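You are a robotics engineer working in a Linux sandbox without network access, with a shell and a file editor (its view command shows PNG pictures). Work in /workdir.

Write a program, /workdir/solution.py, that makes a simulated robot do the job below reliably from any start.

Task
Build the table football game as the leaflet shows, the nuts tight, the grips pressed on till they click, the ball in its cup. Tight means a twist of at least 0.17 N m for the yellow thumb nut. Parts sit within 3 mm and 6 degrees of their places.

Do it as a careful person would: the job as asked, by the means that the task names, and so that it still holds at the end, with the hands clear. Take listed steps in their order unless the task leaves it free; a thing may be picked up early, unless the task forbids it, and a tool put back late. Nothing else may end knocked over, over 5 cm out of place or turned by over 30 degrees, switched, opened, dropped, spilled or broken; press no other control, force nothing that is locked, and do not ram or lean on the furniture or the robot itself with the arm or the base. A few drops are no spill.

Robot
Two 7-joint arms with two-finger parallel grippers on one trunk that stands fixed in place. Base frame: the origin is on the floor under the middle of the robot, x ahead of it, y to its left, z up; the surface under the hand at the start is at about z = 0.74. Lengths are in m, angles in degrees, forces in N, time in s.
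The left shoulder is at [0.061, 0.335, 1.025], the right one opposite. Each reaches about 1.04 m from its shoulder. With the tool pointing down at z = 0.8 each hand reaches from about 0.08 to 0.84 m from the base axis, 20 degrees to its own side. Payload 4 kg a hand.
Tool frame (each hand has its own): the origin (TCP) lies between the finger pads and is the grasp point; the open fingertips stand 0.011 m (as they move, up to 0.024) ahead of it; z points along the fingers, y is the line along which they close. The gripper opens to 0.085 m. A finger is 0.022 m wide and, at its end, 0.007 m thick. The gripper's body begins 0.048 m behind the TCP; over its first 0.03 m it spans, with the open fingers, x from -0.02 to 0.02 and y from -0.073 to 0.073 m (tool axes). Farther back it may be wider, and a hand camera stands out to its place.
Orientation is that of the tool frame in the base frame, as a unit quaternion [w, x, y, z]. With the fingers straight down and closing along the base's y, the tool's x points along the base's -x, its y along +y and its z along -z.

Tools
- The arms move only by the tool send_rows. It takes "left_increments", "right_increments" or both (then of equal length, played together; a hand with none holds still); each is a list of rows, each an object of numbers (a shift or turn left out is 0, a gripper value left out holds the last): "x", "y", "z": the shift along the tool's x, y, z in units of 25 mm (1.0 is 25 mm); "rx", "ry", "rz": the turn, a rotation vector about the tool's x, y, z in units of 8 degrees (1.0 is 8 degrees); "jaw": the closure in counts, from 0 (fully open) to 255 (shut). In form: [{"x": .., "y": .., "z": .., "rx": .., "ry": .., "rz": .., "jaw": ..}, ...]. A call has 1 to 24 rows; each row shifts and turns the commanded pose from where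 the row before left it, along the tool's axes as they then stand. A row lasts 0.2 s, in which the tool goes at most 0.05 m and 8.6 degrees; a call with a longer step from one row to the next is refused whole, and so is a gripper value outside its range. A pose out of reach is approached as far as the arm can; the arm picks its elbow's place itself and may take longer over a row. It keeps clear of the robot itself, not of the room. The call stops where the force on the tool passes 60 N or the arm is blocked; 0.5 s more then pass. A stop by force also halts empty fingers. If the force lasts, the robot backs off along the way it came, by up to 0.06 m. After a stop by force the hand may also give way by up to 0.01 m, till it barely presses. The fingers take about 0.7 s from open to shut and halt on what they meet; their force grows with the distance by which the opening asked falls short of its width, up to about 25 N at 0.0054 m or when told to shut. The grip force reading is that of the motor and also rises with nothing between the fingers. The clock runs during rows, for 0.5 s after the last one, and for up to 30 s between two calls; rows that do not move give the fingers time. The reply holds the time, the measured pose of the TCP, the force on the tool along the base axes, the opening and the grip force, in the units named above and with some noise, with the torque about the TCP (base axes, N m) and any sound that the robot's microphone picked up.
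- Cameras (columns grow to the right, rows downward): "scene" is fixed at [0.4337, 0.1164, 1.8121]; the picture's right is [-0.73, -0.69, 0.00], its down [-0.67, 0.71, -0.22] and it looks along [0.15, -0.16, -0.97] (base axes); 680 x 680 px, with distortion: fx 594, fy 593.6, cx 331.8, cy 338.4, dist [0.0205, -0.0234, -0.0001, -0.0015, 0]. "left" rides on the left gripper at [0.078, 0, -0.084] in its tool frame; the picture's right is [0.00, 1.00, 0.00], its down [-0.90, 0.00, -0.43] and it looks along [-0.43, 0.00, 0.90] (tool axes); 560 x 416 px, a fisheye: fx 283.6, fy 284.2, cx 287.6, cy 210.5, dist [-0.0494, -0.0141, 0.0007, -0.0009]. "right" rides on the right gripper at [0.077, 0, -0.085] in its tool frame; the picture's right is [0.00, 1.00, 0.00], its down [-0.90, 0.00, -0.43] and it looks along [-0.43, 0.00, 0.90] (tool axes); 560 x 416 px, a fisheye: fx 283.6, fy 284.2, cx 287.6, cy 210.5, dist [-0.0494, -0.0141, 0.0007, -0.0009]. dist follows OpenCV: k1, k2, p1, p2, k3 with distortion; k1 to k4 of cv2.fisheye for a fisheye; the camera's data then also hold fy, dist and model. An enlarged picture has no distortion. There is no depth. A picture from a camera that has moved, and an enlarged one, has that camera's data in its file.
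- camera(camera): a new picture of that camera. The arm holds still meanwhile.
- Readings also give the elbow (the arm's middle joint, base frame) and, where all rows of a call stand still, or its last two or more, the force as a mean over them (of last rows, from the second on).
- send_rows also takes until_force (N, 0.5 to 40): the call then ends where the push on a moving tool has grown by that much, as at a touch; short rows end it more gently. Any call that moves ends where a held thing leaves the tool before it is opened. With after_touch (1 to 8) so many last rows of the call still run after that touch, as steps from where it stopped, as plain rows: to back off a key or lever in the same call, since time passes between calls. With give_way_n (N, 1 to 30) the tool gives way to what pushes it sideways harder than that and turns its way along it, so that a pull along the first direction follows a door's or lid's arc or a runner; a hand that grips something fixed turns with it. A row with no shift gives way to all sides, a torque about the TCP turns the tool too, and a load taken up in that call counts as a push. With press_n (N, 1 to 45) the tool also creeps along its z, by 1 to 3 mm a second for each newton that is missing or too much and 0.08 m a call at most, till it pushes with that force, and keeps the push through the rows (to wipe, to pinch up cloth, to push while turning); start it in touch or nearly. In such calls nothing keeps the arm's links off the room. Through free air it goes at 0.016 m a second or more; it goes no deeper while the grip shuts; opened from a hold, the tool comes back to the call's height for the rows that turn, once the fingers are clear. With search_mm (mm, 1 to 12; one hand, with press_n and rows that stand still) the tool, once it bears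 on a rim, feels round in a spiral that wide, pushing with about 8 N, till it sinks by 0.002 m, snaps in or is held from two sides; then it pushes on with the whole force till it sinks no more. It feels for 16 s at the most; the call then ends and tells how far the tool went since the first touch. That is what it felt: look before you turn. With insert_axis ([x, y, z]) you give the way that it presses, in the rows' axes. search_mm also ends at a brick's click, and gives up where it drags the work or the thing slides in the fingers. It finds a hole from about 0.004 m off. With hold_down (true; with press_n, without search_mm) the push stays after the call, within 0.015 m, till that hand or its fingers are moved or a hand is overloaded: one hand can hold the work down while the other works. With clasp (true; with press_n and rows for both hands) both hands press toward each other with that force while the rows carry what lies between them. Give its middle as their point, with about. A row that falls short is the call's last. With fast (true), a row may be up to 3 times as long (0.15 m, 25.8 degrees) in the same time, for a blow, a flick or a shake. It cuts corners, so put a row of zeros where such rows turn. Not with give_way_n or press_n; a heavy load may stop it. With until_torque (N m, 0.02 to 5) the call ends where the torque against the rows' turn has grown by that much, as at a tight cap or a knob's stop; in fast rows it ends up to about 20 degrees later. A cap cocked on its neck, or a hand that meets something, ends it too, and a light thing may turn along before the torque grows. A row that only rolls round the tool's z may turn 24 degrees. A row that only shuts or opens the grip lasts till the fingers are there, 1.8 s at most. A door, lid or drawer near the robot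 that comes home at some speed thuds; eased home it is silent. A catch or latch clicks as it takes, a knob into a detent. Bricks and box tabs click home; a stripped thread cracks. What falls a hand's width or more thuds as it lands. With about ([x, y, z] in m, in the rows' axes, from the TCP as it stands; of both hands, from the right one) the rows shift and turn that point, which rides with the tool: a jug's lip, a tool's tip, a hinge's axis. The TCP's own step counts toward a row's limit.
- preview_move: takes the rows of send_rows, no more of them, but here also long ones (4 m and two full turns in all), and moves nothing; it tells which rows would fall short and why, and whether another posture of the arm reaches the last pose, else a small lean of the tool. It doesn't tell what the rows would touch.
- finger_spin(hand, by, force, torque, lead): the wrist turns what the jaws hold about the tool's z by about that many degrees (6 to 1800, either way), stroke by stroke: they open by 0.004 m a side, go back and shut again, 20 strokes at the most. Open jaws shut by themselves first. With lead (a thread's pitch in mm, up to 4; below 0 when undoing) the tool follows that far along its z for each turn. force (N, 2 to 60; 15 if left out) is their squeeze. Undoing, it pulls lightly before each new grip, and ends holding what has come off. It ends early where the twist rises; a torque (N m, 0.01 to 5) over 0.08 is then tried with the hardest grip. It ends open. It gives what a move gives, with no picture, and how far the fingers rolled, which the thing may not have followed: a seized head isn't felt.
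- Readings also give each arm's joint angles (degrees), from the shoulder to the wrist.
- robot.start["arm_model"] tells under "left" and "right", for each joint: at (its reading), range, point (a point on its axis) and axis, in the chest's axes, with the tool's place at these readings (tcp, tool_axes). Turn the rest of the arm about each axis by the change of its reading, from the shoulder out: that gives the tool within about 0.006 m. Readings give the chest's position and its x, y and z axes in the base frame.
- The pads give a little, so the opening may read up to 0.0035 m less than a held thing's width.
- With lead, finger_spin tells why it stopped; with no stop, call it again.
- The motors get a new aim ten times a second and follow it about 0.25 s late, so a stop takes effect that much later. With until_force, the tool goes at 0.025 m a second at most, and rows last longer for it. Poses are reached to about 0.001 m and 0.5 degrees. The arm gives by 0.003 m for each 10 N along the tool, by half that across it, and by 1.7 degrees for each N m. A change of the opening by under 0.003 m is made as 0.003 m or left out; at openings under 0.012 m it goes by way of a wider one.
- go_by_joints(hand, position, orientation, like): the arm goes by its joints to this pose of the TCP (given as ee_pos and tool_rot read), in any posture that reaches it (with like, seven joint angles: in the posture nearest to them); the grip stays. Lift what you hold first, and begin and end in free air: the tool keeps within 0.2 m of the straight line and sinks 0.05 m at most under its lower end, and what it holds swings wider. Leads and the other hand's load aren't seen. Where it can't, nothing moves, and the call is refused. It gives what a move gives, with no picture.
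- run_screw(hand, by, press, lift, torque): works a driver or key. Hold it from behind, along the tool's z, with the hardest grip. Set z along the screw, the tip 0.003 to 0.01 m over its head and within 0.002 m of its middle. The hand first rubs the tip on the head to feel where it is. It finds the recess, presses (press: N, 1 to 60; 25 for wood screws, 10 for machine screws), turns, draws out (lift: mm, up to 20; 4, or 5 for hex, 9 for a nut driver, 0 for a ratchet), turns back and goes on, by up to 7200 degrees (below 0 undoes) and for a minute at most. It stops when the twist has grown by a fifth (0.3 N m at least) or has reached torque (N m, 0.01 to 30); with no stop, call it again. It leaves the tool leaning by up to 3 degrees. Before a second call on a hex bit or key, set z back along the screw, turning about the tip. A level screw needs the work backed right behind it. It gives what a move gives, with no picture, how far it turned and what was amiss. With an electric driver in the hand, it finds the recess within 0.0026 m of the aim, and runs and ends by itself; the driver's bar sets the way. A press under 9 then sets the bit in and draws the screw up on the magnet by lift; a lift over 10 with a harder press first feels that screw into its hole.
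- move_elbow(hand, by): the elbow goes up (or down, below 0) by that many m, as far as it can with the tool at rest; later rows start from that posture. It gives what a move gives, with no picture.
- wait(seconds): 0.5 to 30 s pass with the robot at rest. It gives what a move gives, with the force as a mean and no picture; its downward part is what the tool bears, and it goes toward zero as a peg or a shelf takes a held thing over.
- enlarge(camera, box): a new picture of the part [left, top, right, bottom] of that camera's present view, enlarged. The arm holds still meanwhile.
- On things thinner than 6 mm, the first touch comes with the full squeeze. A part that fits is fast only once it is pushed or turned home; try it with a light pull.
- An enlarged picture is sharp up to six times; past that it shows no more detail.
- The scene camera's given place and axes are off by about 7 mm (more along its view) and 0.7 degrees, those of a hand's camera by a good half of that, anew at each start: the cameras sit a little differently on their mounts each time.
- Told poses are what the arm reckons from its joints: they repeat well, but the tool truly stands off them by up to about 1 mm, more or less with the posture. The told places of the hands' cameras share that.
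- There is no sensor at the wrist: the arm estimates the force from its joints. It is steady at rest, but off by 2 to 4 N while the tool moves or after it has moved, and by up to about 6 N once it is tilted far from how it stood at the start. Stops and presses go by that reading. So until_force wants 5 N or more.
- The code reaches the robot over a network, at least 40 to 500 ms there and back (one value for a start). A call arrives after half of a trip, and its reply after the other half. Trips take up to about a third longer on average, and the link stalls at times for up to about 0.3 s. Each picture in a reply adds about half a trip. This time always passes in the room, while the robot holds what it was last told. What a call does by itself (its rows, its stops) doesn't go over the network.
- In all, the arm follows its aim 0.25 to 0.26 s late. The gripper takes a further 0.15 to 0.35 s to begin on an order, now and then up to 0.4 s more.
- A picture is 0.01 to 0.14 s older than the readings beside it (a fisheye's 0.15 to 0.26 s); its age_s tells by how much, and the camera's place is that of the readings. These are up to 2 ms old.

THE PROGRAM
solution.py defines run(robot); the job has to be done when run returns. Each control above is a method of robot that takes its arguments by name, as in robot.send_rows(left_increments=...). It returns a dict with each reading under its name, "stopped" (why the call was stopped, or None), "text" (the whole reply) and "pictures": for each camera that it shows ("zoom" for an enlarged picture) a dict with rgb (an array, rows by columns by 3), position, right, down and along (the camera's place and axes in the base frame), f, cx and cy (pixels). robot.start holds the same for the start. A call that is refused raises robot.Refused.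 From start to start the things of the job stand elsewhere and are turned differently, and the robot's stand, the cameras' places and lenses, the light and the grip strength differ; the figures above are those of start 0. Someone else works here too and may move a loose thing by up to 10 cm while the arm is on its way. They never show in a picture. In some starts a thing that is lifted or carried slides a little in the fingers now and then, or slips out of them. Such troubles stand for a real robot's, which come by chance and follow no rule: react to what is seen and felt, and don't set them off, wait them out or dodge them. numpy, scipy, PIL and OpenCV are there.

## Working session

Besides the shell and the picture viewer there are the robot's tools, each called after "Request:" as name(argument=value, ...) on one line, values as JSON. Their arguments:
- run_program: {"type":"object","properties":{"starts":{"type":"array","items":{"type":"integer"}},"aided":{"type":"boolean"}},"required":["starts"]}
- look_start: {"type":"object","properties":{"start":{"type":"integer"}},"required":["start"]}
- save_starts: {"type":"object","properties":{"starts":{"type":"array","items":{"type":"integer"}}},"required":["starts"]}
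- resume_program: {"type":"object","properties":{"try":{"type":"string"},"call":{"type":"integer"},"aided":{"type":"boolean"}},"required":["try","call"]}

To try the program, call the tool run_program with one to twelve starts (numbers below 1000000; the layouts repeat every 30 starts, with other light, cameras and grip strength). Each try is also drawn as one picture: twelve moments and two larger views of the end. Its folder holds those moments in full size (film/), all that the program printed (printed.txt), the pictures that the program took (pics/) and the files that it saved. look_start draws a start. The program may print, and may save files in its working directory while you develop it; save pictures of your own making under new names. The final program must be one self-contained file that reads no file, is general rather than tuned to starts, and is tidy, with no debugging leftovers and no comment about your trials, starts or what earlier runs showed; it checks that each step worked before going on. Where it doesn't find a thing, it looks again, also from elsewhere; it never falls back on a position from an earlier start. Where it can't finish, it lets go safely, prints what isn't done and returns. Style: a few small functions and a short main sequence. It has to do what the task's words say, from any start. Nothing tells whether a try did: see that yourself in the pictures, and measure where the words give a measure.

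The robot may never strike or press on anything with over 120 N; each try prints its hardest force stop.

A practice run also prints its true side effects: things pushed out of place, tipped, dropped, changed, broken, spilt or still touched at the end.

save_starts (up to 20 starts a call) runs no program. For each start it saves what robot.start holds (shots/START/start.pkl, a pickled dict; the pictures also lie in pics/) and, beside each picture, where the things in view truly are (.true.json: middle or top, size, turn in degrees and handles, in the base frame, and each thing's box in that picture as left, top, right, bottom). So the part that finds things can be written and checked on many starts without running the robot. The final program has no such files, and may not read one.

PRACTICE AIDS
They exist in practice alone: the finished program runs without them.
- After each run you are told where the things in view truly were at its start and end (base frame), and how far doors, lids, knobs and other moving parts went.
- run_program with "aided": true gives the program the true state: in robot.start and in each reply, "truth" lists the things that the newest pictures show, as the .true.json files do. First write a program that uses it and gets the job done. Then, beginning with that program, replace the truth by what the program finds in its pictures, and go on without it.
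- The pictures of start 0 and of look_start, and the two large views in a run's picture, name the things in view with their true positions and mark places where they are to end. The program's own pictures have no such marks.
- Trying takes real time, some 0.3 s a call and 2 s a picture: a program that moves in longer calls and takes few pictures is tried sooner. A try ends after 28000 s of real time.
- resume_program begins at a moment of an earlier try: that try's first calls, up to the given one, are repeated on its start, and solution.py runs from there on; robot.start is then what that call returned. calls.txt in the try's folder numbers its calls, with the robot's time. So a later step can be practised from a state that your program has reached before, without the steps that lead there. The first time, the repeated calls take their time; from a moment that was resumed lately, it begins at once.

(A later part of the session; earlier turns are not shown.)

```bash
cd /workdir && sed -n 1440,1702p solution.py
```

```text
    return [seat for seat in part.seats if not any(np.allclose(seat, other) for other in taken)]


def seating(shop, part, arm):
    """The stop at the part's free seats; a rod that lies on its side may go in askew, to be righted there."""
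    bare = placed(cabinet_shape(), shop.cabinet.pose) + shop.rack.solids()
    room = Room(arm, shop, bare, care=0.15, back=max(0.06, part.entry + 0.025))
    steepest = {"nut": 1, "rod": 35}.get(part.kind, 22)
    slants = [(0, np.eye(4))] + [(10, turn(x=roll)) for roll in (-60, 60) if part.kind == "rod"]
    poses = [(effort, shop.cabinet.pose @ seat @ slanted) for seat in free_seats(shop, part) for effort, slanted in slants]

    def rate(tool, grasp):
        inward = (shop.cabinet.pose - tool)[:2, 3]
        cost = room.cost(tool, grasp.width + 4, steepest) + 0.3 * (1 - tool[:2, 0] @ inward / (np.linalg.norm(inward) + 0.03))
        if part.kind == "grip" and cost < np.inf:
            outward = -np.sign(inward @ shop.cabinet.pose[:2, 1]) * shop.cabinet.pose[:3, 1]
            cost += room.cost(shift(*0.045 * outward) @ tool, grasp.width + 4)
        return cost + (grasp.width == 42)
    return [Stop(part, poses, rate)]


def bring(shop, part):
    """Take the part; gives the arm and the pose in the cabinet that it is bound for."""
    arm, pose = fetch(shop, part, lambda arm: seating(shop, part, arm))
    return arm, inv(shop.cabinet.pose) @ pose


def aim_at(shop, arm, place, height):
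    """Look at the cabinet from above and from over a place in it, and at the load."""
    hover = shift(z=height) @ shop.cabinet.pose @ place @ inv(arm.held)
    above = overview(shop, arm, heading(hover))
    travel(arm, hover)
    sight_cabinet(shop, [above, look(arm)])
    inspect_hold(arm)
    travel(arm, shift(z=height) @ shop.cabinet.pose @ place @ inv(arm.held))


def feel_in(arm, start, home, slack, backing=None):
    """Push the load from a start till the tool is home; where it bears too soon, try again a little to each side."""
    way = (home - start)[:3, 3] / gap(start, home)[0]
    across = np.cross(way, home[:3, 1])
    for count in range(26):
        offset = turn(*way * 137.5 * count)[:3, :3] @ across * 0.0007 * np.sqrt(count) / np.linalg.norm(across)
        if count:
            arm.move(shift(*offset) @ start)
        if count and backing:
            backing.regain(arm.reply)
        arm.move(shift(*offset + 0.003 * way) @ home, step=0.002, until_force=8 if count else 6)
        short = (home - arm.pose)[:3, 3] @ way
        if short < slack:
            return True
    return False


def lower(shop, arm, place, proud=0.0):
    """Set the load down into a place, or so far proud of it."""
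    part, slack = arm.load, {"goal": 0.04, "ball": 0.007}.get(arm.load.kind, 0.002)
    aim_at(shop, arm, place, part.entry + 0.025)
    above, home = (shift(z=height) @ shop.cabinet.pose @ place @ inv(arm.held) for height in (part.entry + 0.004, proud))
    arm.check(arm.move(above, until_force=7), f"no way down with the {part.name}")
    arm.trim(above)
    if not feel_in(arm, above, home, slack):
        shop.cabinet.lose()
        raise Trouble(f"the {part.name} doesn't go in")


def take_seat(shop, part, pose):
    """Count the part as mounted if this pose is at one of its seats; a rod may swing a little there."""
    twists = [turn(x=roll) for roll in (-2.5, 0, 2.5)] if part.kind == "rod" else part.twists
    for seat in free_seats(shop, part):
        misses = [gap(shop.cabinet.pose @ seat @ twist, pose) for twist in twists]
        if any(distance < 0.003 and (angle < 5 or part.kind == "ball") for distance, angle in misses):
            part.seat, part.pose = seat, None
            shop.cabinet.shape = shop.cabinet.shape + placed(part.shape, seat)
            return True
    return False


def leave(shop, arm, place):
    """Let go of the load and see that it sits in its seat."""
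    part = arm.load
    release(arm)
    close, *views = look(arm, placed(part.shape, part.last)), look(arm), overview(shop, arm, heading(arm.aim))
    for view in views:
        view.blind += masked(placed(part.shape, part.last))
    sight_cabinet(shop, views)
    pose, around = shop.cabinet.pose @ place, shop.solids()
    if part.kind == "ball":
        quality = tint(close.rgb[close.draw(placed(part.shape, pose) + around) == COLOURS.index("bright")], "white").mean() - 0.3
    else:
        pose = fit([close], part.shape, pose, [3, 3, 0.3, 5 if part.kind == "rod" else 0.5, 0.5, 2], around, 0.004)[0]
        quality = close.agreement(placed(part.shape, pose), around)
    if quality < 0.3 or not take_seat(shop, part, pose):
        raise Trouble(f"the {part.name} isn't seen to sit right")


def fasten(shop, arm, place):
    """Let go of a load that has been felt or heard to be fast in its place."""
    part = arm.load
    take_seat(shop, part, shop.cabinet.pose @ place)
    release(arm)


def mount(shop, part):
    if not take_seat(shop, part, part.pose):
        arm, place = bring(shop, part)
        lower(shop, arm, place)
        leave(shop, arm, place)


def spin(arm, by, **options):
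    """Turn the load till it is tight or off, or has gone round by about so much; gives how far it went."""
    rolled = 0
    while abs(rolled) < abs(by):
        arm.take(arm.robot.finger_spin(hand=arm.side, by=np.sign(by) * 1800, lead=np.sign(by) * PITCH, **options))
        arm.aim, rolled = arm.pose, rolled + max(abs(arm.reply["fingers rolled"]), 30)
        if arm.reply["stopped"]:
            break
    return rolled


PITCH, SNUG, TIGHT = 1.0, 0.3, 0.22


def screw_nut(shop, part):
    """Run a nut down till it is snug or, if the fingers slip before that, at least tight."""
    arm, place = bring(shop, part)
    lower(shop, arm, place, 0.006)
    if (inv(shop.cabinet.pose @ place) @ arm.pose @ arm.held)[2, 3] < 0.004:
        raise Trouble("the thumb nut misses its stud")
    rolled = spin(arm, 2400, torque=SNUG)
    if not arm.reply["stopped"]:
        rolled += spin(arm, 900, torque=TIGHT)
    ending = arm.reply["stopped"] or ""
    if "torque asked" in ending and rolled > 1800:
        return fasten(shop, arm, place)
    if "nothing" in ending:
        part.last, arm.load = arm.pose @ arm.held, None
    else:
        spin(arm, -rolled - 720)
        arm.jaws(0)
    raise Trouble("the thumb nut doesn't run down its stud")


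def back_rod(shop, arm, rod):
    """Set the hand's shut fingers behind the rod's plain end; gives the poses on its way back."""
    room, home = Room(arm, shop, shop.solids(shop.cabinet)), shop.cabinet.pose @ rod.seat
    stops = [grasp.tool for grasp in pinches([(-123, 0, 0)], 0, 10, rolls=(-35, -25, 25, 35), leans=(0,))]
    stop = min((stop for stop in stops if (home @ stop)[1, 2] * arm.sign < 0), key=lambda stop: room.cost(home @ mm(x=-20) @ stop, 0))
    behind = home @ mm(x=-20) @ stop
    arm.jaws(0)
    travel(arm, shift(z=0.05) @ behind)
    arm.check(arm.move(behind, home @ stop, until_force=8), f"no way to the end of the {rod.name}")
    arm.trim(home @ stop)
    return behind, shift(z=0.05) @ behind


def squeeze(arm, other, axis):
    """Push both hands toward each other, a little at a time, until the grip clicks."""
    aims = arm.aim, other.aim
    for hand, way in [(arm, -0.003), (other, 0.003)] * 8:
        if clicked(arm, other):
            break
        hand.push(way * axis)
        if hand.reply["stopped"] or abs(hand.force @ axis) > 32:
            break
    for part in (0.3, 0.5, 1):
        for hand, aim in zip((arm, other), aims):
            hand.push(part * (aim[:3, 3] - hand.aim[:3, 3]))


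def clicked(*arms):
    return any(sound in arm.sounds for arm in arms for sound in ("snap", "click"))


def press_grip(shop, part):
    arm, place = bring(shop, part)
    other = next(hand for hand in shop.arms.values() if hand is not arm)
    rod = min((rod for rod in shop.parts if rod.kind == "rod"), key=lambda rod: abs(rod.seat[0, 3] - place[0, 3]))
    aim_at(shop, arm, place @ mm(x=45), 0.04)
    clear, near, home = (shop.cabinet.pose @ place @ mm(x=out) @ inv(arm.held) for out in (45, 27, 0))
    arm.check(arm.move(clear, near, until_force=8), f"no way to the tip of the {rod.name}")
    arm.trim(near)
    away, axis = back_rod(shop, other, rod), (shop.cabinet.pose @ place)[:3, 0]
    arm.sounds = other.sounds = ""
    if feel_in(arm, near, shift(*0.004 * axis) @ home, 0.005, other):
        squeeze(arm, other, axis)
    if not clicked(arm, other):
        arm.move(near, clear, step=0.004, until_force=15)
        other.move(*away)
        shop.cabinet.lose()
        raise Trouble(f"the {part.name} doesn't click")
    other.move(*away)
    arm.take(other.reply)
    arm.trim(home)
    fasten(shop, arm, place)


# ---------------------------------------------------------------- the job

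def let_go(shop):
    """Leave both hands empty and clear; a load goes back to where it was taken from."""
    for arm in shop.arms.values():
        if arm.load is None:
            arm.jaws(1000 * arm.opening + 10)
        if arm.aim[2, 3] < CLEAR + 0.03 and not arm.move(shift(z=0.06) @ arm.aim, until_force=12) and arm.load:
            release(arm)
    for arm in shop.arms.values():
        if arm.load is not None:
            touch_down(shop.use(arm.side), arm.source)
            release(arm)


def prepare(shop, part):
    """Have the cabinet at the work place, and count the part out of the rack if it is in it."""
    need(shop.cabinet, shop.rack)
    make_room(shop)
    if part.berth is not None:
        need(shop.rack)
        part.pose, part.berth = shop.rack.pose @ part.berth, None
        shop.stock()
    need(part)


def persist(shop, part):
    """Mount a part; after a mishap, let go, look for what is lost and begin again."""
    job = {"nut": screw_nut, "grip": press_grip}.get(part.kind, mount)
    for attempt in range(8):
        try:
            if attempt:
                let_go(shop)
            if shop.rack.pose is None and shop.rack.last is None:
                survey(shop)
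            elif attempt:
                review(shop)
            if part.seat is None:
                prepare(shop, part)
                job(shop, part)
            return True
        except (Trouble, ValueError, cv2.error, shop.robot.Refused) as trouble:
            print(f"{part.name}: {trouble}")
            shop.retries += 1
    return False


def stand_clear(shop):
    for _ in range(3):
        try:
            let_go(shop)
            shop.use("left")
            return park(shop.arms["left"])
        except (Trouble, shop.robot.Refused) as trouble:
            print(f"standing clear: {trouble}")


def run(robot):
    shop = Shop(robot)
    for part in shop.parts:
        if not persist(shop, part):
            break
    stand_clear(shop)
    missing = [part.name for part in shop.parts if part.seat is None]
    print("Not mounted: " + ", ".join(missing) if missing else "The game is built.")
```

Request:
run_program(starts=[210,211,212,213,214,215,216,217,218,219,220,221])

```text
start 210: the program ran to its end; ended at 2179 s after 767 calls; force stops 0; side effects: none; picture: runs/043_start210/film.png
truly, at the start (base frame, m): football cabinet middle [0.683, -0.043, 0.784], turned -88.0 degrees; red defence rod middle [0.663, 0.234, 0.783], turned -90.0 degrees; blue attack rod middle [0.686, 0.194, 0.783], turned 90.0 degrees; red attack rod middle [0.663, 0.326, 0.783], turned -90.0 degrees; blue defence rod middle [0.686, 0.286, 0.783], turned 90.0 degrees; red goal middle [0.89, -0.215, 0.766], turned 156.0 degrees; red score bar middle [0.501, -0.505, 0.757], turned -135.0 degrees; top rail middle [0.464, -0.017, 0.746], turned 95.0 degrees; blue goal middle [0.548, -0.305, 0.766], turned 161.0 degrees; blue score bar middle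 [0.464, -0.246, 0.757], turned -31.0 degrees; top rail middle [0.533, -0.057, 0.746], turned -92.0 degrees; small ball middle [0.573, 0.26, 0.795], turned -90.0 degrees; red rod grip middle [0.788, -0.298, 0.749], turned -80.0 degrees; blue rod grip middle [0.712, -0.348, 0.749], turned 60.0 degrees; red rod grip middle [0.622, -0.45, 0.749], turned -70.0 degrees; blue rod grip middle [0.529, -0.41, 0.749], turned 81.0 degrees
truly, at the end (base frame, m): football cabinet middle [0.497, -0.058, 0.784], turned -91.0 degrees; red defence rod middle [0.502, 0.041, 0.786], turned -91.0 degrees; blue attack rod middle [0.524, -0.026, 0.786], turned 89.0 degrees; red attack rod middle [0.5, -0.091, 0.786], turned -91.0 degrees; blue defence rod middle [0.522, -0.157, 0.786], turned 89.0 degrees; red goal middle [0.515, 0.099, 0.778], turned 89.0 degrees; red score bar middle [0.515, 0.088, 0.821], turned -91.0 degrees; top rail middle [0.427, -0.057, 0.81], turned 89.0 degrees; blue goal middle [0.508, -0.215, 0.778], turned -91.0 degrees; blue score bar middle [0.509, -0.205, 0.821], turned -91.0 degrees; top rail middle [0.599, -0.06, 0.81], turned -91.0 degrees; small ball middle [0.405, -0.057, 0.795], turned -91.0 degrees; red rod grip middle [0.373, -0.089, 0.798], turned -91.0 degrees; blue rod grip middle [0.649, -0.16, 0.798], turned 89.0 degrees; red rod grip middle [0.375, 0.043, 0.798], turned -91.0 degrees; blue rod grip middle [0.651, -0.029, 0.798], turned 89.0 degrees
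blue goal: the fingers missed the blue goal
The game is built.

start 211: the program ran to its end; ended at 2224 s after 781 calls; force stops 0; side effects: none; picture: runs/043_start211/film.png
truly, at the start (base frame, m): football cabinet middle [0.728, 0.076, 0.784], turned -100.0 degrees; red defence rod middle [0.663, 0.334, 0.783], turned -90.0 degrees; blue attack rod middle [0.686, 0.294, 0.783], turned 90.0 degrees; red attack rod middle [0.663, 0.426, 0.783], turned -90.0 degrees; blue defence rod middle [0.686, 0.386, 0.783], turned 90.0 degrees; red goal middle [0.901, -0.2, 0.766], turned -154.0 degrees; red score bar middle [0.516, -0.206, 0.757], turned 28.0 degrees; top rail middle [0.467, 0.06, 0.746], turned -90.0 degrees; blue goal middle [0.642, -0.462, 0.766], turned -104.0 degrees; blue score bar middle [0.555, -0.065, 0.757], turned -178.0 degrees; top rail middle [0.431, 0.071, 0.746], turned -91.0 degrees; small ball middle [0.573, 0.36, 0.795], turned -90.0 degrees; red rod grip middle [0.787, -0.248, 0.749], turned -99.0 degrees; blue rod grip middle [0.684, -0.26, 0.749], turned 109.0 degrees; red rod grip middle [0.674, -0.342, 0.749], turned -81.0 degrees; blue rod grip middle [0.527, -0.332, 0.749], turned 74.0 degrees
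truly, at the end (base frame, m): football cabinet middle [0.499, -0.055, 0.784], turned -90.0 degrees; red defence rod middle [0.502, 0.044, 0.786], turned -90.0 degrees; blue attack rod middle [0.527, -0.023, 0.786], turned 90.0 degrees; red attack rod middle [0.501, -0.088, 0.786], turned -90.0 degrees; blue defence rod middle [0.525, -0.154, 0.786], turned 90.0 degrees; red goal middle [0.514, 0.102, 0.778], turned 90.0 degrees; red score bar middle [0.514, 0.091, 0.821], turned -90.0 degrees; top rail middle [0.427, -0.055, 0.81], turned 89.0 degrees; blue goal middle [0.513, -0.213, 0.778], turned -90.0 degrees; blue score bar middle [0.513, -0.201, 0.821], turned 90.0 degrees; top rail middle [0.599, -0.055, 0.81], turned -91.0 degrees; small ball middle [0.406, -0.054, 0.795], turned -91.0 degrees; red rod grip middle [0.375, -0.088, 0.798], turned -90.0 degrees; blue rod grip middle [0.652, -0.155, 0.798], turned 90.0 degrees; red rod grip middle [0.376, 0.044, 0.798], turned -90.0 degrees; blue rod grip middle [0.653, -0.023, 0.798], turned 90.0 degrees
The game is built.

start 212: the program ran to its end; ended at 2336 s after 800 calls; force stops 0; side effects: none; picture: runs/043_start212/film.png
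truly, at the start (base frame, m): football cabinet middle [0.694, 0.065, 0.784], turned -87.0 degrees; red defence rod middle [0.663, 0.334, 0.783], turned -90.0 degrees; blue attack rod middle [0.686, 0.294, 0.783], turned 90.0 degrees; red attack rod middle [0.663, 0.426, 0.783], turned -90.0 degrees; blue defence rod middle [0.686, 0.386, 0.783], turned 90.0 degrees; red goal middle [0.724, -0.374, 0.766], turned 37.0 degrees; red score bar middle [0.476, -0.192, 0.757], turned 175.0 degrees; top rail middle [0.464, 0.062, 0.746], turned -90.0 degrees; blue goal middle [0.575, -0.392, 0.766], turned -127.0 degrees; blue score bar middle [0.552, -0.202, 0.757], turned -25.0 degrees; top rail middle [0.526, 0.084, 0.746], turned -98.0 degrees; small ball middle [0.573, 0.36, 0.795], turned -90.0 degrees; red rod grip middle [0.721, -0.295, 0.749], turned -90.0 degrees; blue rod grip middle [0.65, -0.187, 0.749], turned 91.0 degrees; red rod grip middle [0.598, -0.302, 0.749], turned -104.0 degrees; blue rod grip middle [0.496, -0.305, 0.749], turned 121.0 degrees
truly, at the end (base frame, m): football cabinet middle [0.498, -0.057, 0.784], turned -90.0 degrees; red defence rod middle [0.502, 0.042, 0.786], turned -90.0 degrees; blue attack rod middle [0.526, -0.023, 0.786], turned 90.0 degrees; red attack rod middle [0.501, -0.09, 0.786], turned -90.0 degrees; blue defence rod middle [0.524, -0.157, 0.786], turned 90.0 degrees; red goal middle [0.513, 0.101, 0.778], turned 90.0 degrees; red score bar middle [0.513, 0.09, 0.821], turned 90.0 degrees; top rail middle [0.598, -0.057, 0.81], turned -90.0 degrees; blue goal middle [0.511, -0.214, 0.778], turned -90.0 degrees; blue score bar middle [0.512, -0.203, 0.821], turned -91.0 degrees; top rail middle [0.427,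 -0.057, 0.81], turned 90.0 degrees; small ball middle [0.405, -0.056, 0.795], turned -90.0 degrees; red rod grip middle [0.374, -0.09, 0.798], turned -90.0 degrees; blue rod grip middle [0.651, -0.156, 0.798], turned 90.0 degrees; red rod grip middle [0.376, 0.043, 0.798], turned -90.0 degrees; blue rod grip middle [0.652, -0.024, 0.798], turned 90.0 degrees
The game is built.

start 213: the program ran to its end; ended at 2439 s after 872 calls; force stops 0; side effects: none; picture: runs/043_start213/film.png
truly, at the start (base frame, m): football cabinet middle [0.683, 0.045, 0.784], turned -92.0 degrees; red defence rod middle [0.663, 0.334, 0.783], turned -90.0 degrees; blue attack rod middle [0.686, 0.294, 0.783], turned 90.0 degrees; red attack rod middle [0.663, 0.426, 0.783], turned -90.0 degrees; blue defence rod middle [0.686, 0.386, 0.783], turned 90.0 degrees; red goal middle [0.696, -0.204, 0.766], turned 0.0 degrees; red score bar middle [0.498, -0.176, 0.757], turned -7.0 degrees; top rail middle [0.465, 0.091, 0.746], turned -89.0 degrees; blue goal middle [0.662, -0.405, 0.766], turned -134.0 degrees; blue score bar middle [0.54, -0.19, 0.757], turned 0.0 degrees; top rail middle [0.516, 0.133, 0.746], turned -83.0 degrees; small ball middle [0.573, 0.36, 0.795], turned -90.0 degrees; red rod grip middle [0.762, -0.257, 0.749], turned -62.0 degrees; blue rod grip middle [0.629, -0.325, 0.749], turned 108.0 degrees; red rod grip middle [0.549, -0.334, 0.749], turned -91.0 degrees; blue rod grip middle [0.48, -0.33, 0.749], turned 120.0 degrees
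truly, at the end (base frame, m): football cabinet middle [0.497, -0.056, 0.784], turned -90.0 degrees; red defence rod middle [0.502, 0.043, 0.786], turned -90.0 degrees; blue attack rod middle [0.524, -0.024, 0.786], turned 90.0 degrees; red attack rod middle [0.5, -0.09, 0.786], turned -90.0 degrees; blue defence rod middle [0.522, -0.156, 0.786], turned 90.0 degrees; red goal middle [0.513, 0.101, 0.778], turned 90.0 degrees; red score bar middle [0.513, 0.09, 0.821], turned -90.0 degrees; top rail middle [0.425, -0.056, 0.81], turned -90.0 degrees; blue goal middle [0.511, -0.214, 0.778], turned -90.0 degrees; blue score bar middle [0.511, -0.202, 0.821], turned 90.0 degrees; top rail middle [0.598, -0.058, 0.81], turned -90.0 degrees; small ball middle [0.404, -0.056, 0.795], turned -90.0 degrees; red rod grip middle [0.374, -0.089, 0.798], turned -90.0 degrees; blue rod grip middle [0.649, -0.156, 0.798], turned 90.0 degrees; red rod grip middle [0.375, 0.043, 0.798], turned -90.0 degrees; blue rod grip middle [0.65, -0.025, 0.798], turned 90.0 degrees
red grip: the red grip has slid in the fingers
blue score bar: the blue score bar slipped out of the fingers
The game is built.

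start 214: the program ran to its end; ended at 2469 s after 809 calls; force stops 0; side effects: none; picture: runs/043_start214/film.png
truly, at the start (base frame, m): football cabinet middle [0.658, 0.185, 0.784], turned -89.0 degrees; red defence rod middle [0.663, 0.434, 0.783], turned -90.0 degrees; blue attack rod middle [0.686, 0.394, 0.783], turned 90.0 degrees; red attack rod middle [0.663, 0.526, 0.783], turned -90.0 degrees; blue defence rod middle [0.686, 0.486, 0.783], turned 90.0 degrees; red goal middle [0.814, -0.206, 0.766], turned -88.0 degrees; red score bar middle [0.481, -0.282, 0.757], turned -74.0 degrees; top rail middle [0.458, 0.177, 0.746], turned 91.0 degrees; blue goal middle [0.644, -0.399, 0.766], turned 15.0 degrees; blue score bar middle [0.632, -0.11, 0.757], turned 30.0 degrees; top rail middle [0.502, 0.188, 0.746], turned -93.0 degrees; small ball middle [0.573, 0.46, 0.795], turned -90.0 degrees; red rod grip middle [0.764, -0.072, 0.749], turned -99.0 degrees; blue rod grip middle [0.661, -0.204, 0.749], turned 113.0 degrees; red rod grip middle [0.588, -0.214, 0.749], turned -76.0 degrees; blue rod grip middle [0.514, -0.195, 0.749], turned 65.0 degrees
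truly, at the end (base frame, m): football cabinet middle [0.497, -0.057, 0.784], turned -91.0 degrees; red defence rod middle [0.502, 0.042, 0.786], turned -91.0 degrees; blue attack rod middle [0.525, -0.024, 0.786], turned 89.0 degrees; red attack rod middle [0.5, -0.09, 0.786], turned -91.0 degrees; blue defence rod middle [0.523, -0.156, 0.786], turned 89.0 degrees; red goal middle [0.514, 0.1, 0.778], turned 89.0 degrees; red score bar middle [0.515, 0.089, 0.821], turned -91.0 degrees; top rail middle [0.427, -0.055, 0.81], turned -91.0 degrees; blue goal middle [0.509, -0.215, 0.778], turned -91.0 degrees; blue score bar middle [0.51, -0.203, 0.821], turned -91.0 degrees; top rail middle [0.599, -0.058, 0.81], turned -91.0 degrees; small ball middle [0.404, -0.054, 0.795], turned -91.0 degrees; red rod grip middle [0.374, -0.089, 0.798], turned -91.0 degrees; blue rod grip middle [0.651, -0.027, 0.798], turned 89.0 degrees; red rod grip middle [0.376, 0.044, 0.798], turned -91.0 degrees; blue rod grip middle [0.649, -0.158, 0.798], turned 89.0 degrees
The game is built.

start 215: the program ran to its end; ended at 2303 s after 784 calls; force stops 0; side effects: none; picture: runs/043_start215/film.png
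truly, at the start (base frame, m): football cabinet middle [0.71, 0.066, 0.784], turned -89.0 degrees; red defence rod middle [0.663, 0.334, 0.783], turned -90.0 degrees; blue attack rod middle [0.686, 0.294, 0.783], turned 90.0 degrees; red attack rod middle [0.663, 0.426, 0.783], turned -90.0 degrees; blue defence rod middle [0.686, 0.386, 0.783], turned 90.0 degrees; red goal middle [0.651, -0.177, 0.766], turned 123.0 degrees; red score bar middle [0.551, -0.468, 0.757], turned -74.0 degrees; top rail middle [0.479, 0.033, 0.746], turned -90.0 degrees; blue goal middle [0.84, -0.167, 0.766], turned 92.0 degrees; blue score bar middle [0.585, -0.248, 0.757], turned 86.0 degrees; top rail middle [0.561, 0.063, 0.746], turned -89.0 degrees; small ball middle [0.573, 0.36, 0.795], turned -90.0 degrees; red rod grip middle [0.797, -0.232, 0.749], turned -75.0 degrees; blue rod grip middle [0.742, -0.296, 0.749], turned 112.0 degrees; red rod grip middle [0.671, -0.31, 0.749], turned -69.0 degrees; blue rod grip middle [0.464, -0.314, 0.749], turned 62.0 degrees
truly, at the end (base frame, m): football cabinet middle [0.496, -0.054, 0.784], turned -90.0 degrees; red defence rod middle [0.501, 0.045, 0.786], turned -90.0 degrees; blue attack rod middle [0.524, -0.021, 0.786], turned 90.0 degrees; red attack rod middle [0.5, -0.087, 0.786], turned -90.0 degrees; blue defence rod middle [0.523, -0.153, 0.786], turned 90.0 degrees; red goal middle [0.512, 0.104, 0.778], turned 90.0 degrees; red score bar middle [0.513, 0.093, 0.821], turned -90.0 degrees; top rail middle [0.425, -0.053, 0.81], turned -90.0 degrees; blue goal middle [0.509, -0.211, 0.778], turned -90.0 degrees; blue score bar middle [0.511, -0.2, 0.821], turned 90.0 degrees; top rail middle [0.598, -0.054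, 0.81], turned -90.0 degrees; small ball middle [0.404, -0.053, 0.795], turned -90.0 degrees; red rod grip middle [0.373, -0.087, 0.798], turned -90.0 degrees; blue rod grip middle [0.649, -0.154, 0.798], turned 90.0 degrees; red rod grip middle [0.374, 0.045, 0.798], turned -90.0 degrees; blue rod grip middle [0.65, -0.022, 0.798], turned 90.0 degrees
blue goal: the blue goal has slid in the fingers
The game is built.

start 216: the program ran to its end; ended at 1742 s after 656 calls; force stops 0; side effects: none; picture: runs/043_start216/film.png
truly, at the start (base frame, m): football cabinet middle [0.741, 0.033, 0.784], turned -94.0 degrees; red defence rod middle [0.713, 0.334, 0.783], turned -90.0 degrees; blue attack rod middle [0.736, 0.294, 0.783], turned 90.0 degrees; red attack rod middle [0.713, 0.426, 0.783], turned -90.0 degrees; blue defence rod middle [0.736, 0.386, 0.783], turned 90.0 degrees; red goal middle [0.651, -0.214, 0.766], turned 101.0 degrees; red score bar middle [0.567, -0.205, 0.757], turned -4.0 degrees; top rail middle [0.503, 0.027, 0.746], turned -92.0 degrees; blue goal middle [0.669, -0.463, 0.766], turned -161.0 degrees; blue score bar middle [0.544, -0.442, 0.757], turned 52.0 degrees; top rail middle [0.595, 0.107, 0.746], turned -88.0 degrees; small ball middle [0.623, 0.36, 0.795], turned -90.0 degrees; red rod grip middle [0.764, -0.314, 0.749], turned -89.0 degrees; blue rod grip middle [0.76, -0.237, 0.749], turned 57.0 degrees; red rod grip middle [0.688, -0.295, 0.749], turned -77.0 degrees; blue rod grip middle [0.588, -0.322, 0.749], turned 109.0 degrees
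truly, at the end (base frame, m): football cabinet middle [0.532, -0.057, 0.784], turned -90.0 degrees; red defence rod middle [0.535, 0.042, 0.786], turned -90.0 degrees; blue attack rod middle [0.557, -0.025, 0.786], turned 90.0 degrees; red attack rod middle [0.534, -0.09, 0.786], turned -90.0 degrees; blue defence rod middle [0.557, -0.156, 0.786], turned 90.0 degrees; red goal middle [0.548, 0.101, 0.778], turned 90.0 degrees; red score bar middle [0.581, -0.533, 0.757], turned -94.0 degrees; top rail middle [0.456, -0.055, 0.81], turned -93.0 degrees; blue goal middle [0.545, -0.214, 0.778], turned -90.0 degrees; blue score bar middle [0.544, -0.442, 0.757], turned 52.0 degrees; top rail middle [0.539, 0.41, 0.746], turned 74.0 degrees; small ball middle [0.623, 0.36, 0.795], turned -90.0 degrees; red rod grip middle [0.764, -0.314, 0.749], turned -89.0 degrees; blue rod grip middle [0.76, -0.237, 0.749], turned 57.0 degrees; red rod grip middle [0.688, -0.295, 0.749], turned -77.0 degrees; blue rod grip middle [0.588, -0.322, 0.749], turned 109.0 degrees
top rail: the top rail isn't seen to sit right
top rail: the left hand doesn't get there
top rail: the fingers missed the top rail
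top rail: the fingers missed the top rail
top rail: the top rail isn't found
top rail: the fingers missed the top rail
top rail: the top rail isn't found
top rail: the fingers missed the top rail
Not mounted: top rail, top rail, thumb nut, thumb nut, thumb nut, thumb nut, red grip, red grip, blue grip, blue grip, red score bar, blue score bar, small ball

start 217: the program ran to its end; ended at 3116 s after 1134 calls; force stops 0; side effects: none; picture: runs/043_start217/film.png
truly, at the start (base frame, m): football cabinet middle [0.723, 0.069, 0.784], turned -100.0 degrees; red defence rod middle [0.663, 0.334, 0.783], turned -90.0 degrees; blue attack rod middle [0.686, 0.294, 0.783], turned 90.0 degrees; red attack rod middle [0.663, 0.426, 0.783], turned -90.0 degrees; blue defence rod middle [0.686, 0.386, 0.783], turned 90.0 degrees; red goal middle [0.718, -0.386, 0.766], turned -46.0 degrees; red score bar middle [0.495, -0.196, 0.757], turned 6.0 degrees; top rail middle [0.466, 0.062, 0.746], turned 87.0 degrees; blue goal middle [0.587, -0.461, 0.766], turned 24.0 degrees; blue score bar middle [0.535, -0.143, 0.757], turned 4.0 degrees; top rail middle [0.528, 0.113, 0.746], turned -93.0 degrees; small ball middle [0.573, 0.36, 0.795], turned -90.0 degrees; red rod grip middle [0.788, -0.286, 0.749], turned -109.0 degrees; blue rod grip middle [0.658, -0.289, 0.749], turned 71.0 degrees; red rod grip middle [0.565, -0.304, 0.749], turned -104.0 degrees; blue rod grip middle [0.469, -0.305, 0.749], turned 81.0 degrees
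truly, at the end (base frame, m): football cabinet middle [0.497, -0.057, 0.784], turned -90.0 degrees; red defence rod middle [0.501, 0.042, 0.786], turned -90.0 degrees; blue attack rod middle [0.525, -0.024, 0.786], turned 90.0 degrees; red attack rod middle [0.501, -0.09, 0.786], turned -90.0 degrees; blue defence rod middle [0.525, -0.156, 0.786], turned 90.0 degrees; red goal middle [0.513, 0.101, 0.778], turned 90.0 degrees; red score bar middle [0.674, -0.501, 0.757], turned -174.0 degrees; top rail middle [0.426, -0.057, 0.81], turned 90.0 degrees; blue goal middle [0.511, -0.214, 0.778], turned -90.0 degrees; blue score bar middle [0.535, -0.524, 0.757], turned -131.0 degrees; top rail middle [0.552, 0.484, 0.746], turned -119.0 degrees; small ball middle [0.573, 0.36, 0.795], turned -90.0 degrees; red rod grip middle [0.788, -0.286, 0.749], turned -109.0 degrees; blue rod grip middle [0.658, -0.289, 0.749], turned 71.0 degrees; red rod grip middle [0.565, -0.304, 0.749], turned -104.0 degrees; blue rod grip middle [0.469, -0.305, 0.749], turned 81.0 degrees
red goal: the top rail slipped out of the fingers
blue attack rod: the blue attack rod isn't seen to sit right
top rail: the top rail slipped out of the fingers
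top rail: the top rail slipped out of the fingers
top rail: the left hand doesn't get there
top rail: the left hand doesn't get there
top rail: no way is found to move the top rail
top rail: the top rail slipped out of the fingers
top rail: the fingers missed the top rail
top rail: the fingers missed the top rail
Not mounted: top rail, thumb nut, thumb nut, thumb nut, thumb nut, red grip, red grip, blue grip, blue grip, red score bar, blue score bar, small ball

start 218: the program ran to its end; ended at 2372 s after 842 calls; force stops 0; side effects: none; picture: runs/043_start218/film.png
truly, at the start (base frame, m): football cabinet middle [0.715, 0.151, 0.784], turned -68.0 degrees; red defence rod middle [0.663, 0.434, 0.783], turned -90.0 degrees; blue attack rod middle [0.686, 0.394, 0.783], turned 90.0 degrees; red attack rod middle [0.663, 0.526, 0.783], turned -90.0 degrees; blue defence rod middle [0.686, 0.486, 0.783], turned 90.0 degrees; red goal middle [0.593, -0.119, 0.766], turned 159.0 degrees; red score bar middle [0.651, -0.407, 0.757], turned 31.0 degrees; top rail middle [0.462, 0.202, 0.746], turned 89.0 degrees; blue goal middle [0.848, -0.181, 0.766], turned 149.0 degrees; blue score bar middle [0.819, -0.309, 0.757], turned 71.0 degrees; top rail middle [0.517, 0.179, 0.746], turned -91.0 degrees; small ball middle [0.573, 0.46, 0.795], turned -90.0 degrees; red rod grip middle [0.726, -0.111, 0.749], turned -127.0 degrees; blue rod grip middle [0.733, -0.192, 0.749], turned 103.0 degrees; red rod grip middle [0.474, -0.142, 0.749], turned -118.0 degrees; blue rod grip middle [0.545, -0.22, 0.749], turned 119.0 degrees
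truly, at the end (base frame, m): football cabinet middle [0.497, -0.053, 0.784], turned -90.0 degrees; red defence rod middle [0.5, 0.046, 0.786], turned -89.0 degrees; blue attack rod middle [0.525, -0.02, 0.786], turned 90.0 degrees; red attack rod middle [0.502, -0.086, 0.786], turned -89.0 degrees; blue defence rod middle [0.526, -0.152, 0.786], turned 90.0 degrees; red goal middle [0.512, 0.104, 0.778], turned 90.0 degrees; red score bar middle [0.511, 0.092, 0.821], turned 90.0 degrees; top rail middle [0.427, -0.053, 0.81], turned 90.0 degrees; blue goal middle [0.513, -0.211, 0.778], turned -90.0 degrees; blue score bar middle [0.513, -0.2, 0.821], turned 90.0 degrees; top rail middle [0.599, -0.053, 0.81], turned 90.0 degrees; small ball middle [0.405, -0.054, 0.795], turned -89.0 degrees; red rod grip middle [0.375, -0.088, 0.798], turned -89.0 degrees; blue rod grip middle [0.652, -0.151, 0.798], turned 90.0 degrees; red rod grip middle [0.374, 0.045, 0.798], turned -89.0 degrees; blue rod grip middle [0.652, -0.02, 0.798], turned 90.0 degrees
The game is built.

start 219: the program ran to its end; ended at 2376 s after 861 calls; force stops 0; side effects: none; picture: runs/043_start219/film.png
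truly, at the start (base frame, m): football cabinet middle [0.718, 0.027, 0.784], turned 83.0 degrees; red defence rod middle [0.663, 0.284, 0.783], turned -90.0 degrees; blue attack rod middle [0.686, 0.244, 0.783], turned 90.0 degrees; red attack rod middle [0.663, 0.376, 0.783], turned -90.0 degrees; blue defence rod middle [0.686, 0.336, 0.783], turned 90.0 degrees; red goal middle [0.568, -0.246, 0.766], turned 99.0 degrees; red score bar middle [0.477, -0.23, 0.757], turned -22.0 degrees; top rail middle [0.452, 0.021, 0.746], turned 88.0 degrees; blue goal middle [0.772, -0.241, 0.766], turned 163.0 degrees; blue score bar middle [0.505, -0.491, 0.757], turned 99.0 degrees; top rail middle [0.508, 0.0, 0.746], turned -89.0 degrees; small ball middle [0.573, 0.31, 0.795], turned -90.0 degrees; red rod grip middle [0.716, -0.347, 0.749], turned -97.0 degrees; blue rod grip middle [0.664, -0.247, 0.749], turned 83.0 degrees; red rod grip middle [0.629, -0.34, 0.749], turned -64.0 degrees; blue rod grip middle [0.477, -0.327, 0.749], turned 72.0 degrees
truly, at the end (base frame, m): football cabinet middle [0.526, -0.057, 0.784], turned 89.0 degrees; red defence rod middle [0.521, -0.156, 0.786], turned 89.0 degrees; blue attack rod middle [0.5, -0.089, 0.786], turned -91.0 degrees; red attack rod middle [0.521, -0.024, 0.786], turned 90.0 degrees; blue defence rod middle [0.498, 0.042, 0.786], turned -90.0 degrees; red goal middle [0.509, -0.214, 0.778], turned -91.0 degrees; red score bar middle [0.509, -0.203, 0.821], turned -91.0 degrees; top rail middle [0.426, -0.055, 0.81], turned 89.0 degrees; blue goal middle [0.513, 0.1, 0.778], turned 89.0 degrees; blue score bar middle [0.513, 0.089, 0.821], turned 89.0 degrees; top rail middle [0.596, -0.058, 0.81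], turned -91.0 degrees; small ball middle [0.62, -0.058, 0.795], turned -90.0 degrees; red rod grip middle [0.648, -0.158, 0.798], turned 89.0 degrees; blue rod grip middle [0.371, 0.043, 0.798], turned -90.0 degrees; red rod grip middle [0.647, -0.025, 0.798], turned 90.0 degrees; blue rod grip middle [0.373, -0.087, 0.798], turned -91.0 degrees
red score bar: the red score bar has slid in the fingers
The game is built.

start 220: the program ran to its end; ended at 2249 s after 819 calls; force stops 0; side effects: none; picture: runs/043_start220/film.png
truly, at the start (base frame, m): football cabinet middle [0.679, -0.041, 0.784], turned -91.0 degrees; red defence rod middle [0.664, 0.234, 0.783], turned -90.0 degrees; blue attack rod middle [0.686, 0.194, 0.783], turned 90.0 degrees; red attack rod middle [0.664, 0.326, 0.783], turned -90.0 degrees; blue defence rod middle [0.686, 0.286, 0.783], turned 90.0 degrees; red goal middle [0.611, -0.31, 0.766], turned 68.0 degrees; red score bar middle [0.552, -0.569, 0.757], turned 69.0 degrees; top rail middle [0.449, -0.042, 0.746], turned -87.0 degrees; blue goal middle [0.776, -0.311, 0.766], turned -158.0 degrees; blue score bar middle [0.488, -0.273, 0.757], turned 0.0 degrees; top rail middle [0.511, -0.047, 0.746], turned -87.0 degrees; small ball middle [0.573, 0.26, 0.795], turned -90.0 degrees; red rod grip middle [0.759, -0.404, 0.749], turned -101.0 degrees; blue rod grip middle [0.651, -0.389, 0.749], turned 92.0 degrees; red rod grip middle [0.592, -0.448, 0.749], turned -107.0 degrees; blue rod grip middle [0.55, -0.385, 0.749], turned 80.0 degrees
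truly, at the end (base frame, m): football cabinet middle [0.497, -0.06, 0.784], turned -91.0 degrees; red defence rod middle [0.502, 0.038, 0.786], turned -91.0 degrees; blue attack rod middle [0.524, -0.029, 0.786], turned 89.0 degrees; red attack rod middle [0.5, -0.093, 0.786], turned -91.0 degrees; blue defence rod middle [0.523, -0.16, 0.786], turned 89.0 degrees; red goal middle [0.515, 0.097, 0.778], turned 89.0 degrees; red score bar middle [0.515, 0.085, 0.821], turned 89.0 degrees; top rail middle [0.426, -0.06, 0.81], turned -91.0 degrees; blue goal middle [0.509, -0.218, 0.778], turned -91.0 degrees; blue score bar middle [0.51, -0.206, 0.821], turned -91.0 degrees; top rail middle [0.597, -0.062, 0.81], turned -91.0 degrees; small ball middle [0.405, -0.059, 0.795], turned -90.0 degrees; red rod grip middle [0.373, -0.092, 0.798], turned -91.0 degrees; blue rod grip middle [0.649, -0.161, 0.798], turned 89.0 degrees; red rod grip middle [0.376, 0.04, 0.798], turned -91.0 degrees; blue rod grip middle [0.651, -0.029, 0.798], turned 89.0 degrees
blue goal: the blue goal doesn't go in
The game is built.

start 221: the program ran to its end; ended at 2199 s after 754 calls; force stops 0; side effects: none; picture: runs/043_start221/film.png
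truly, at the start (base frame, m): football cabinet middle [0.706, 0.058, 0.784], turned -92.0 degrees; red defence rod middle [0.663, 0.334, 0.783], turned -90.0 degrees; blue attack rod middle [0.686, 0.294, 0.783], turned 90.0 degrees; red attack rod middle [0.663, 0.426, 0.783], turned -90.0 degrees; blue defence rod middle [0.686, 0.386, 0.783], turned 90.0 degrees; red goal middle [0.561, -0.234, 0.766], turned 111.0 degrees; red score bar middle [0.796, -0.167, 0.757], turned -84.0 degrees; top rail middle [0.47, 0.149, 0.746], turned 90.0 degrees; blue goal middle [0.876, -0.351, 0.766], turned -85.0 degrees; blue score bar middle [0.46, -0.1, 0.757], turned 172.0 degrees; top rail middle [0.521, 0.013, 0.746], turned -96.0 degrees; small ball middle [0.573, 0.36, 0.795], turned -90.0 degrees; red rod grip middle [0.711, -0.32, 0.749], turned -72.0 degrees; blue rod grip middle [0.661, -0.183, 0.749], turned 117.0 degrees; red rod grip middle [0.459, -0.211, 0.749], turned -81.0 degrees; blue rod grip middle [0.589, -0.331, 0.749], turned 81.0 degrees
truly, at the end (base frame, m): football cabinet middle [0.499, -0.054, 0.784], turned -90.0 degrees; red defence rod middle [0.504, 0.043, 0.786], turned -91.0 degrees; blue attack rod middle [0.525, -0.021, 0.786], turned 90.0 degrees; red attack rod middle [0.502, -0.088, 0.786], turned -90.0 degrees; blue defence rod middle [0.525, -0.154, 0.786], turned 90.0 degrees; red goal middle [0.516, 0.103, 0.778], turned 89.0 degrees; red score bar middle [0.515, 0.092, 0.821], turned -91.0 degrees; top rail middle [0.428, -0.054, 0.81], turned 90.0 degrees; blue goal middle [0.513, -0.212, 0.778], turned -91.0 degrees; blue score bar middle [0.512, -0.2, 0.821], turned 89.0 degrees; top rail middle [0.599, -0.056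, 0.81], turned -90.0 degrees; small ball middle [0.406, -0.054, 0.795], turned -91.0 degrees; red rod grip middle [0.375, -0.087, 0.798], turned -90.0 degrees; blue rod grip middle [0.651, -0.155, 0.798], turned 90.0 degrees; red rod grip middle [0.377, 0.046, 0.798], turned -91.0 degrees; blue rod grip middle [0.651, -0.022, 0.798], turned 90.0 degrees
The game is built.
```

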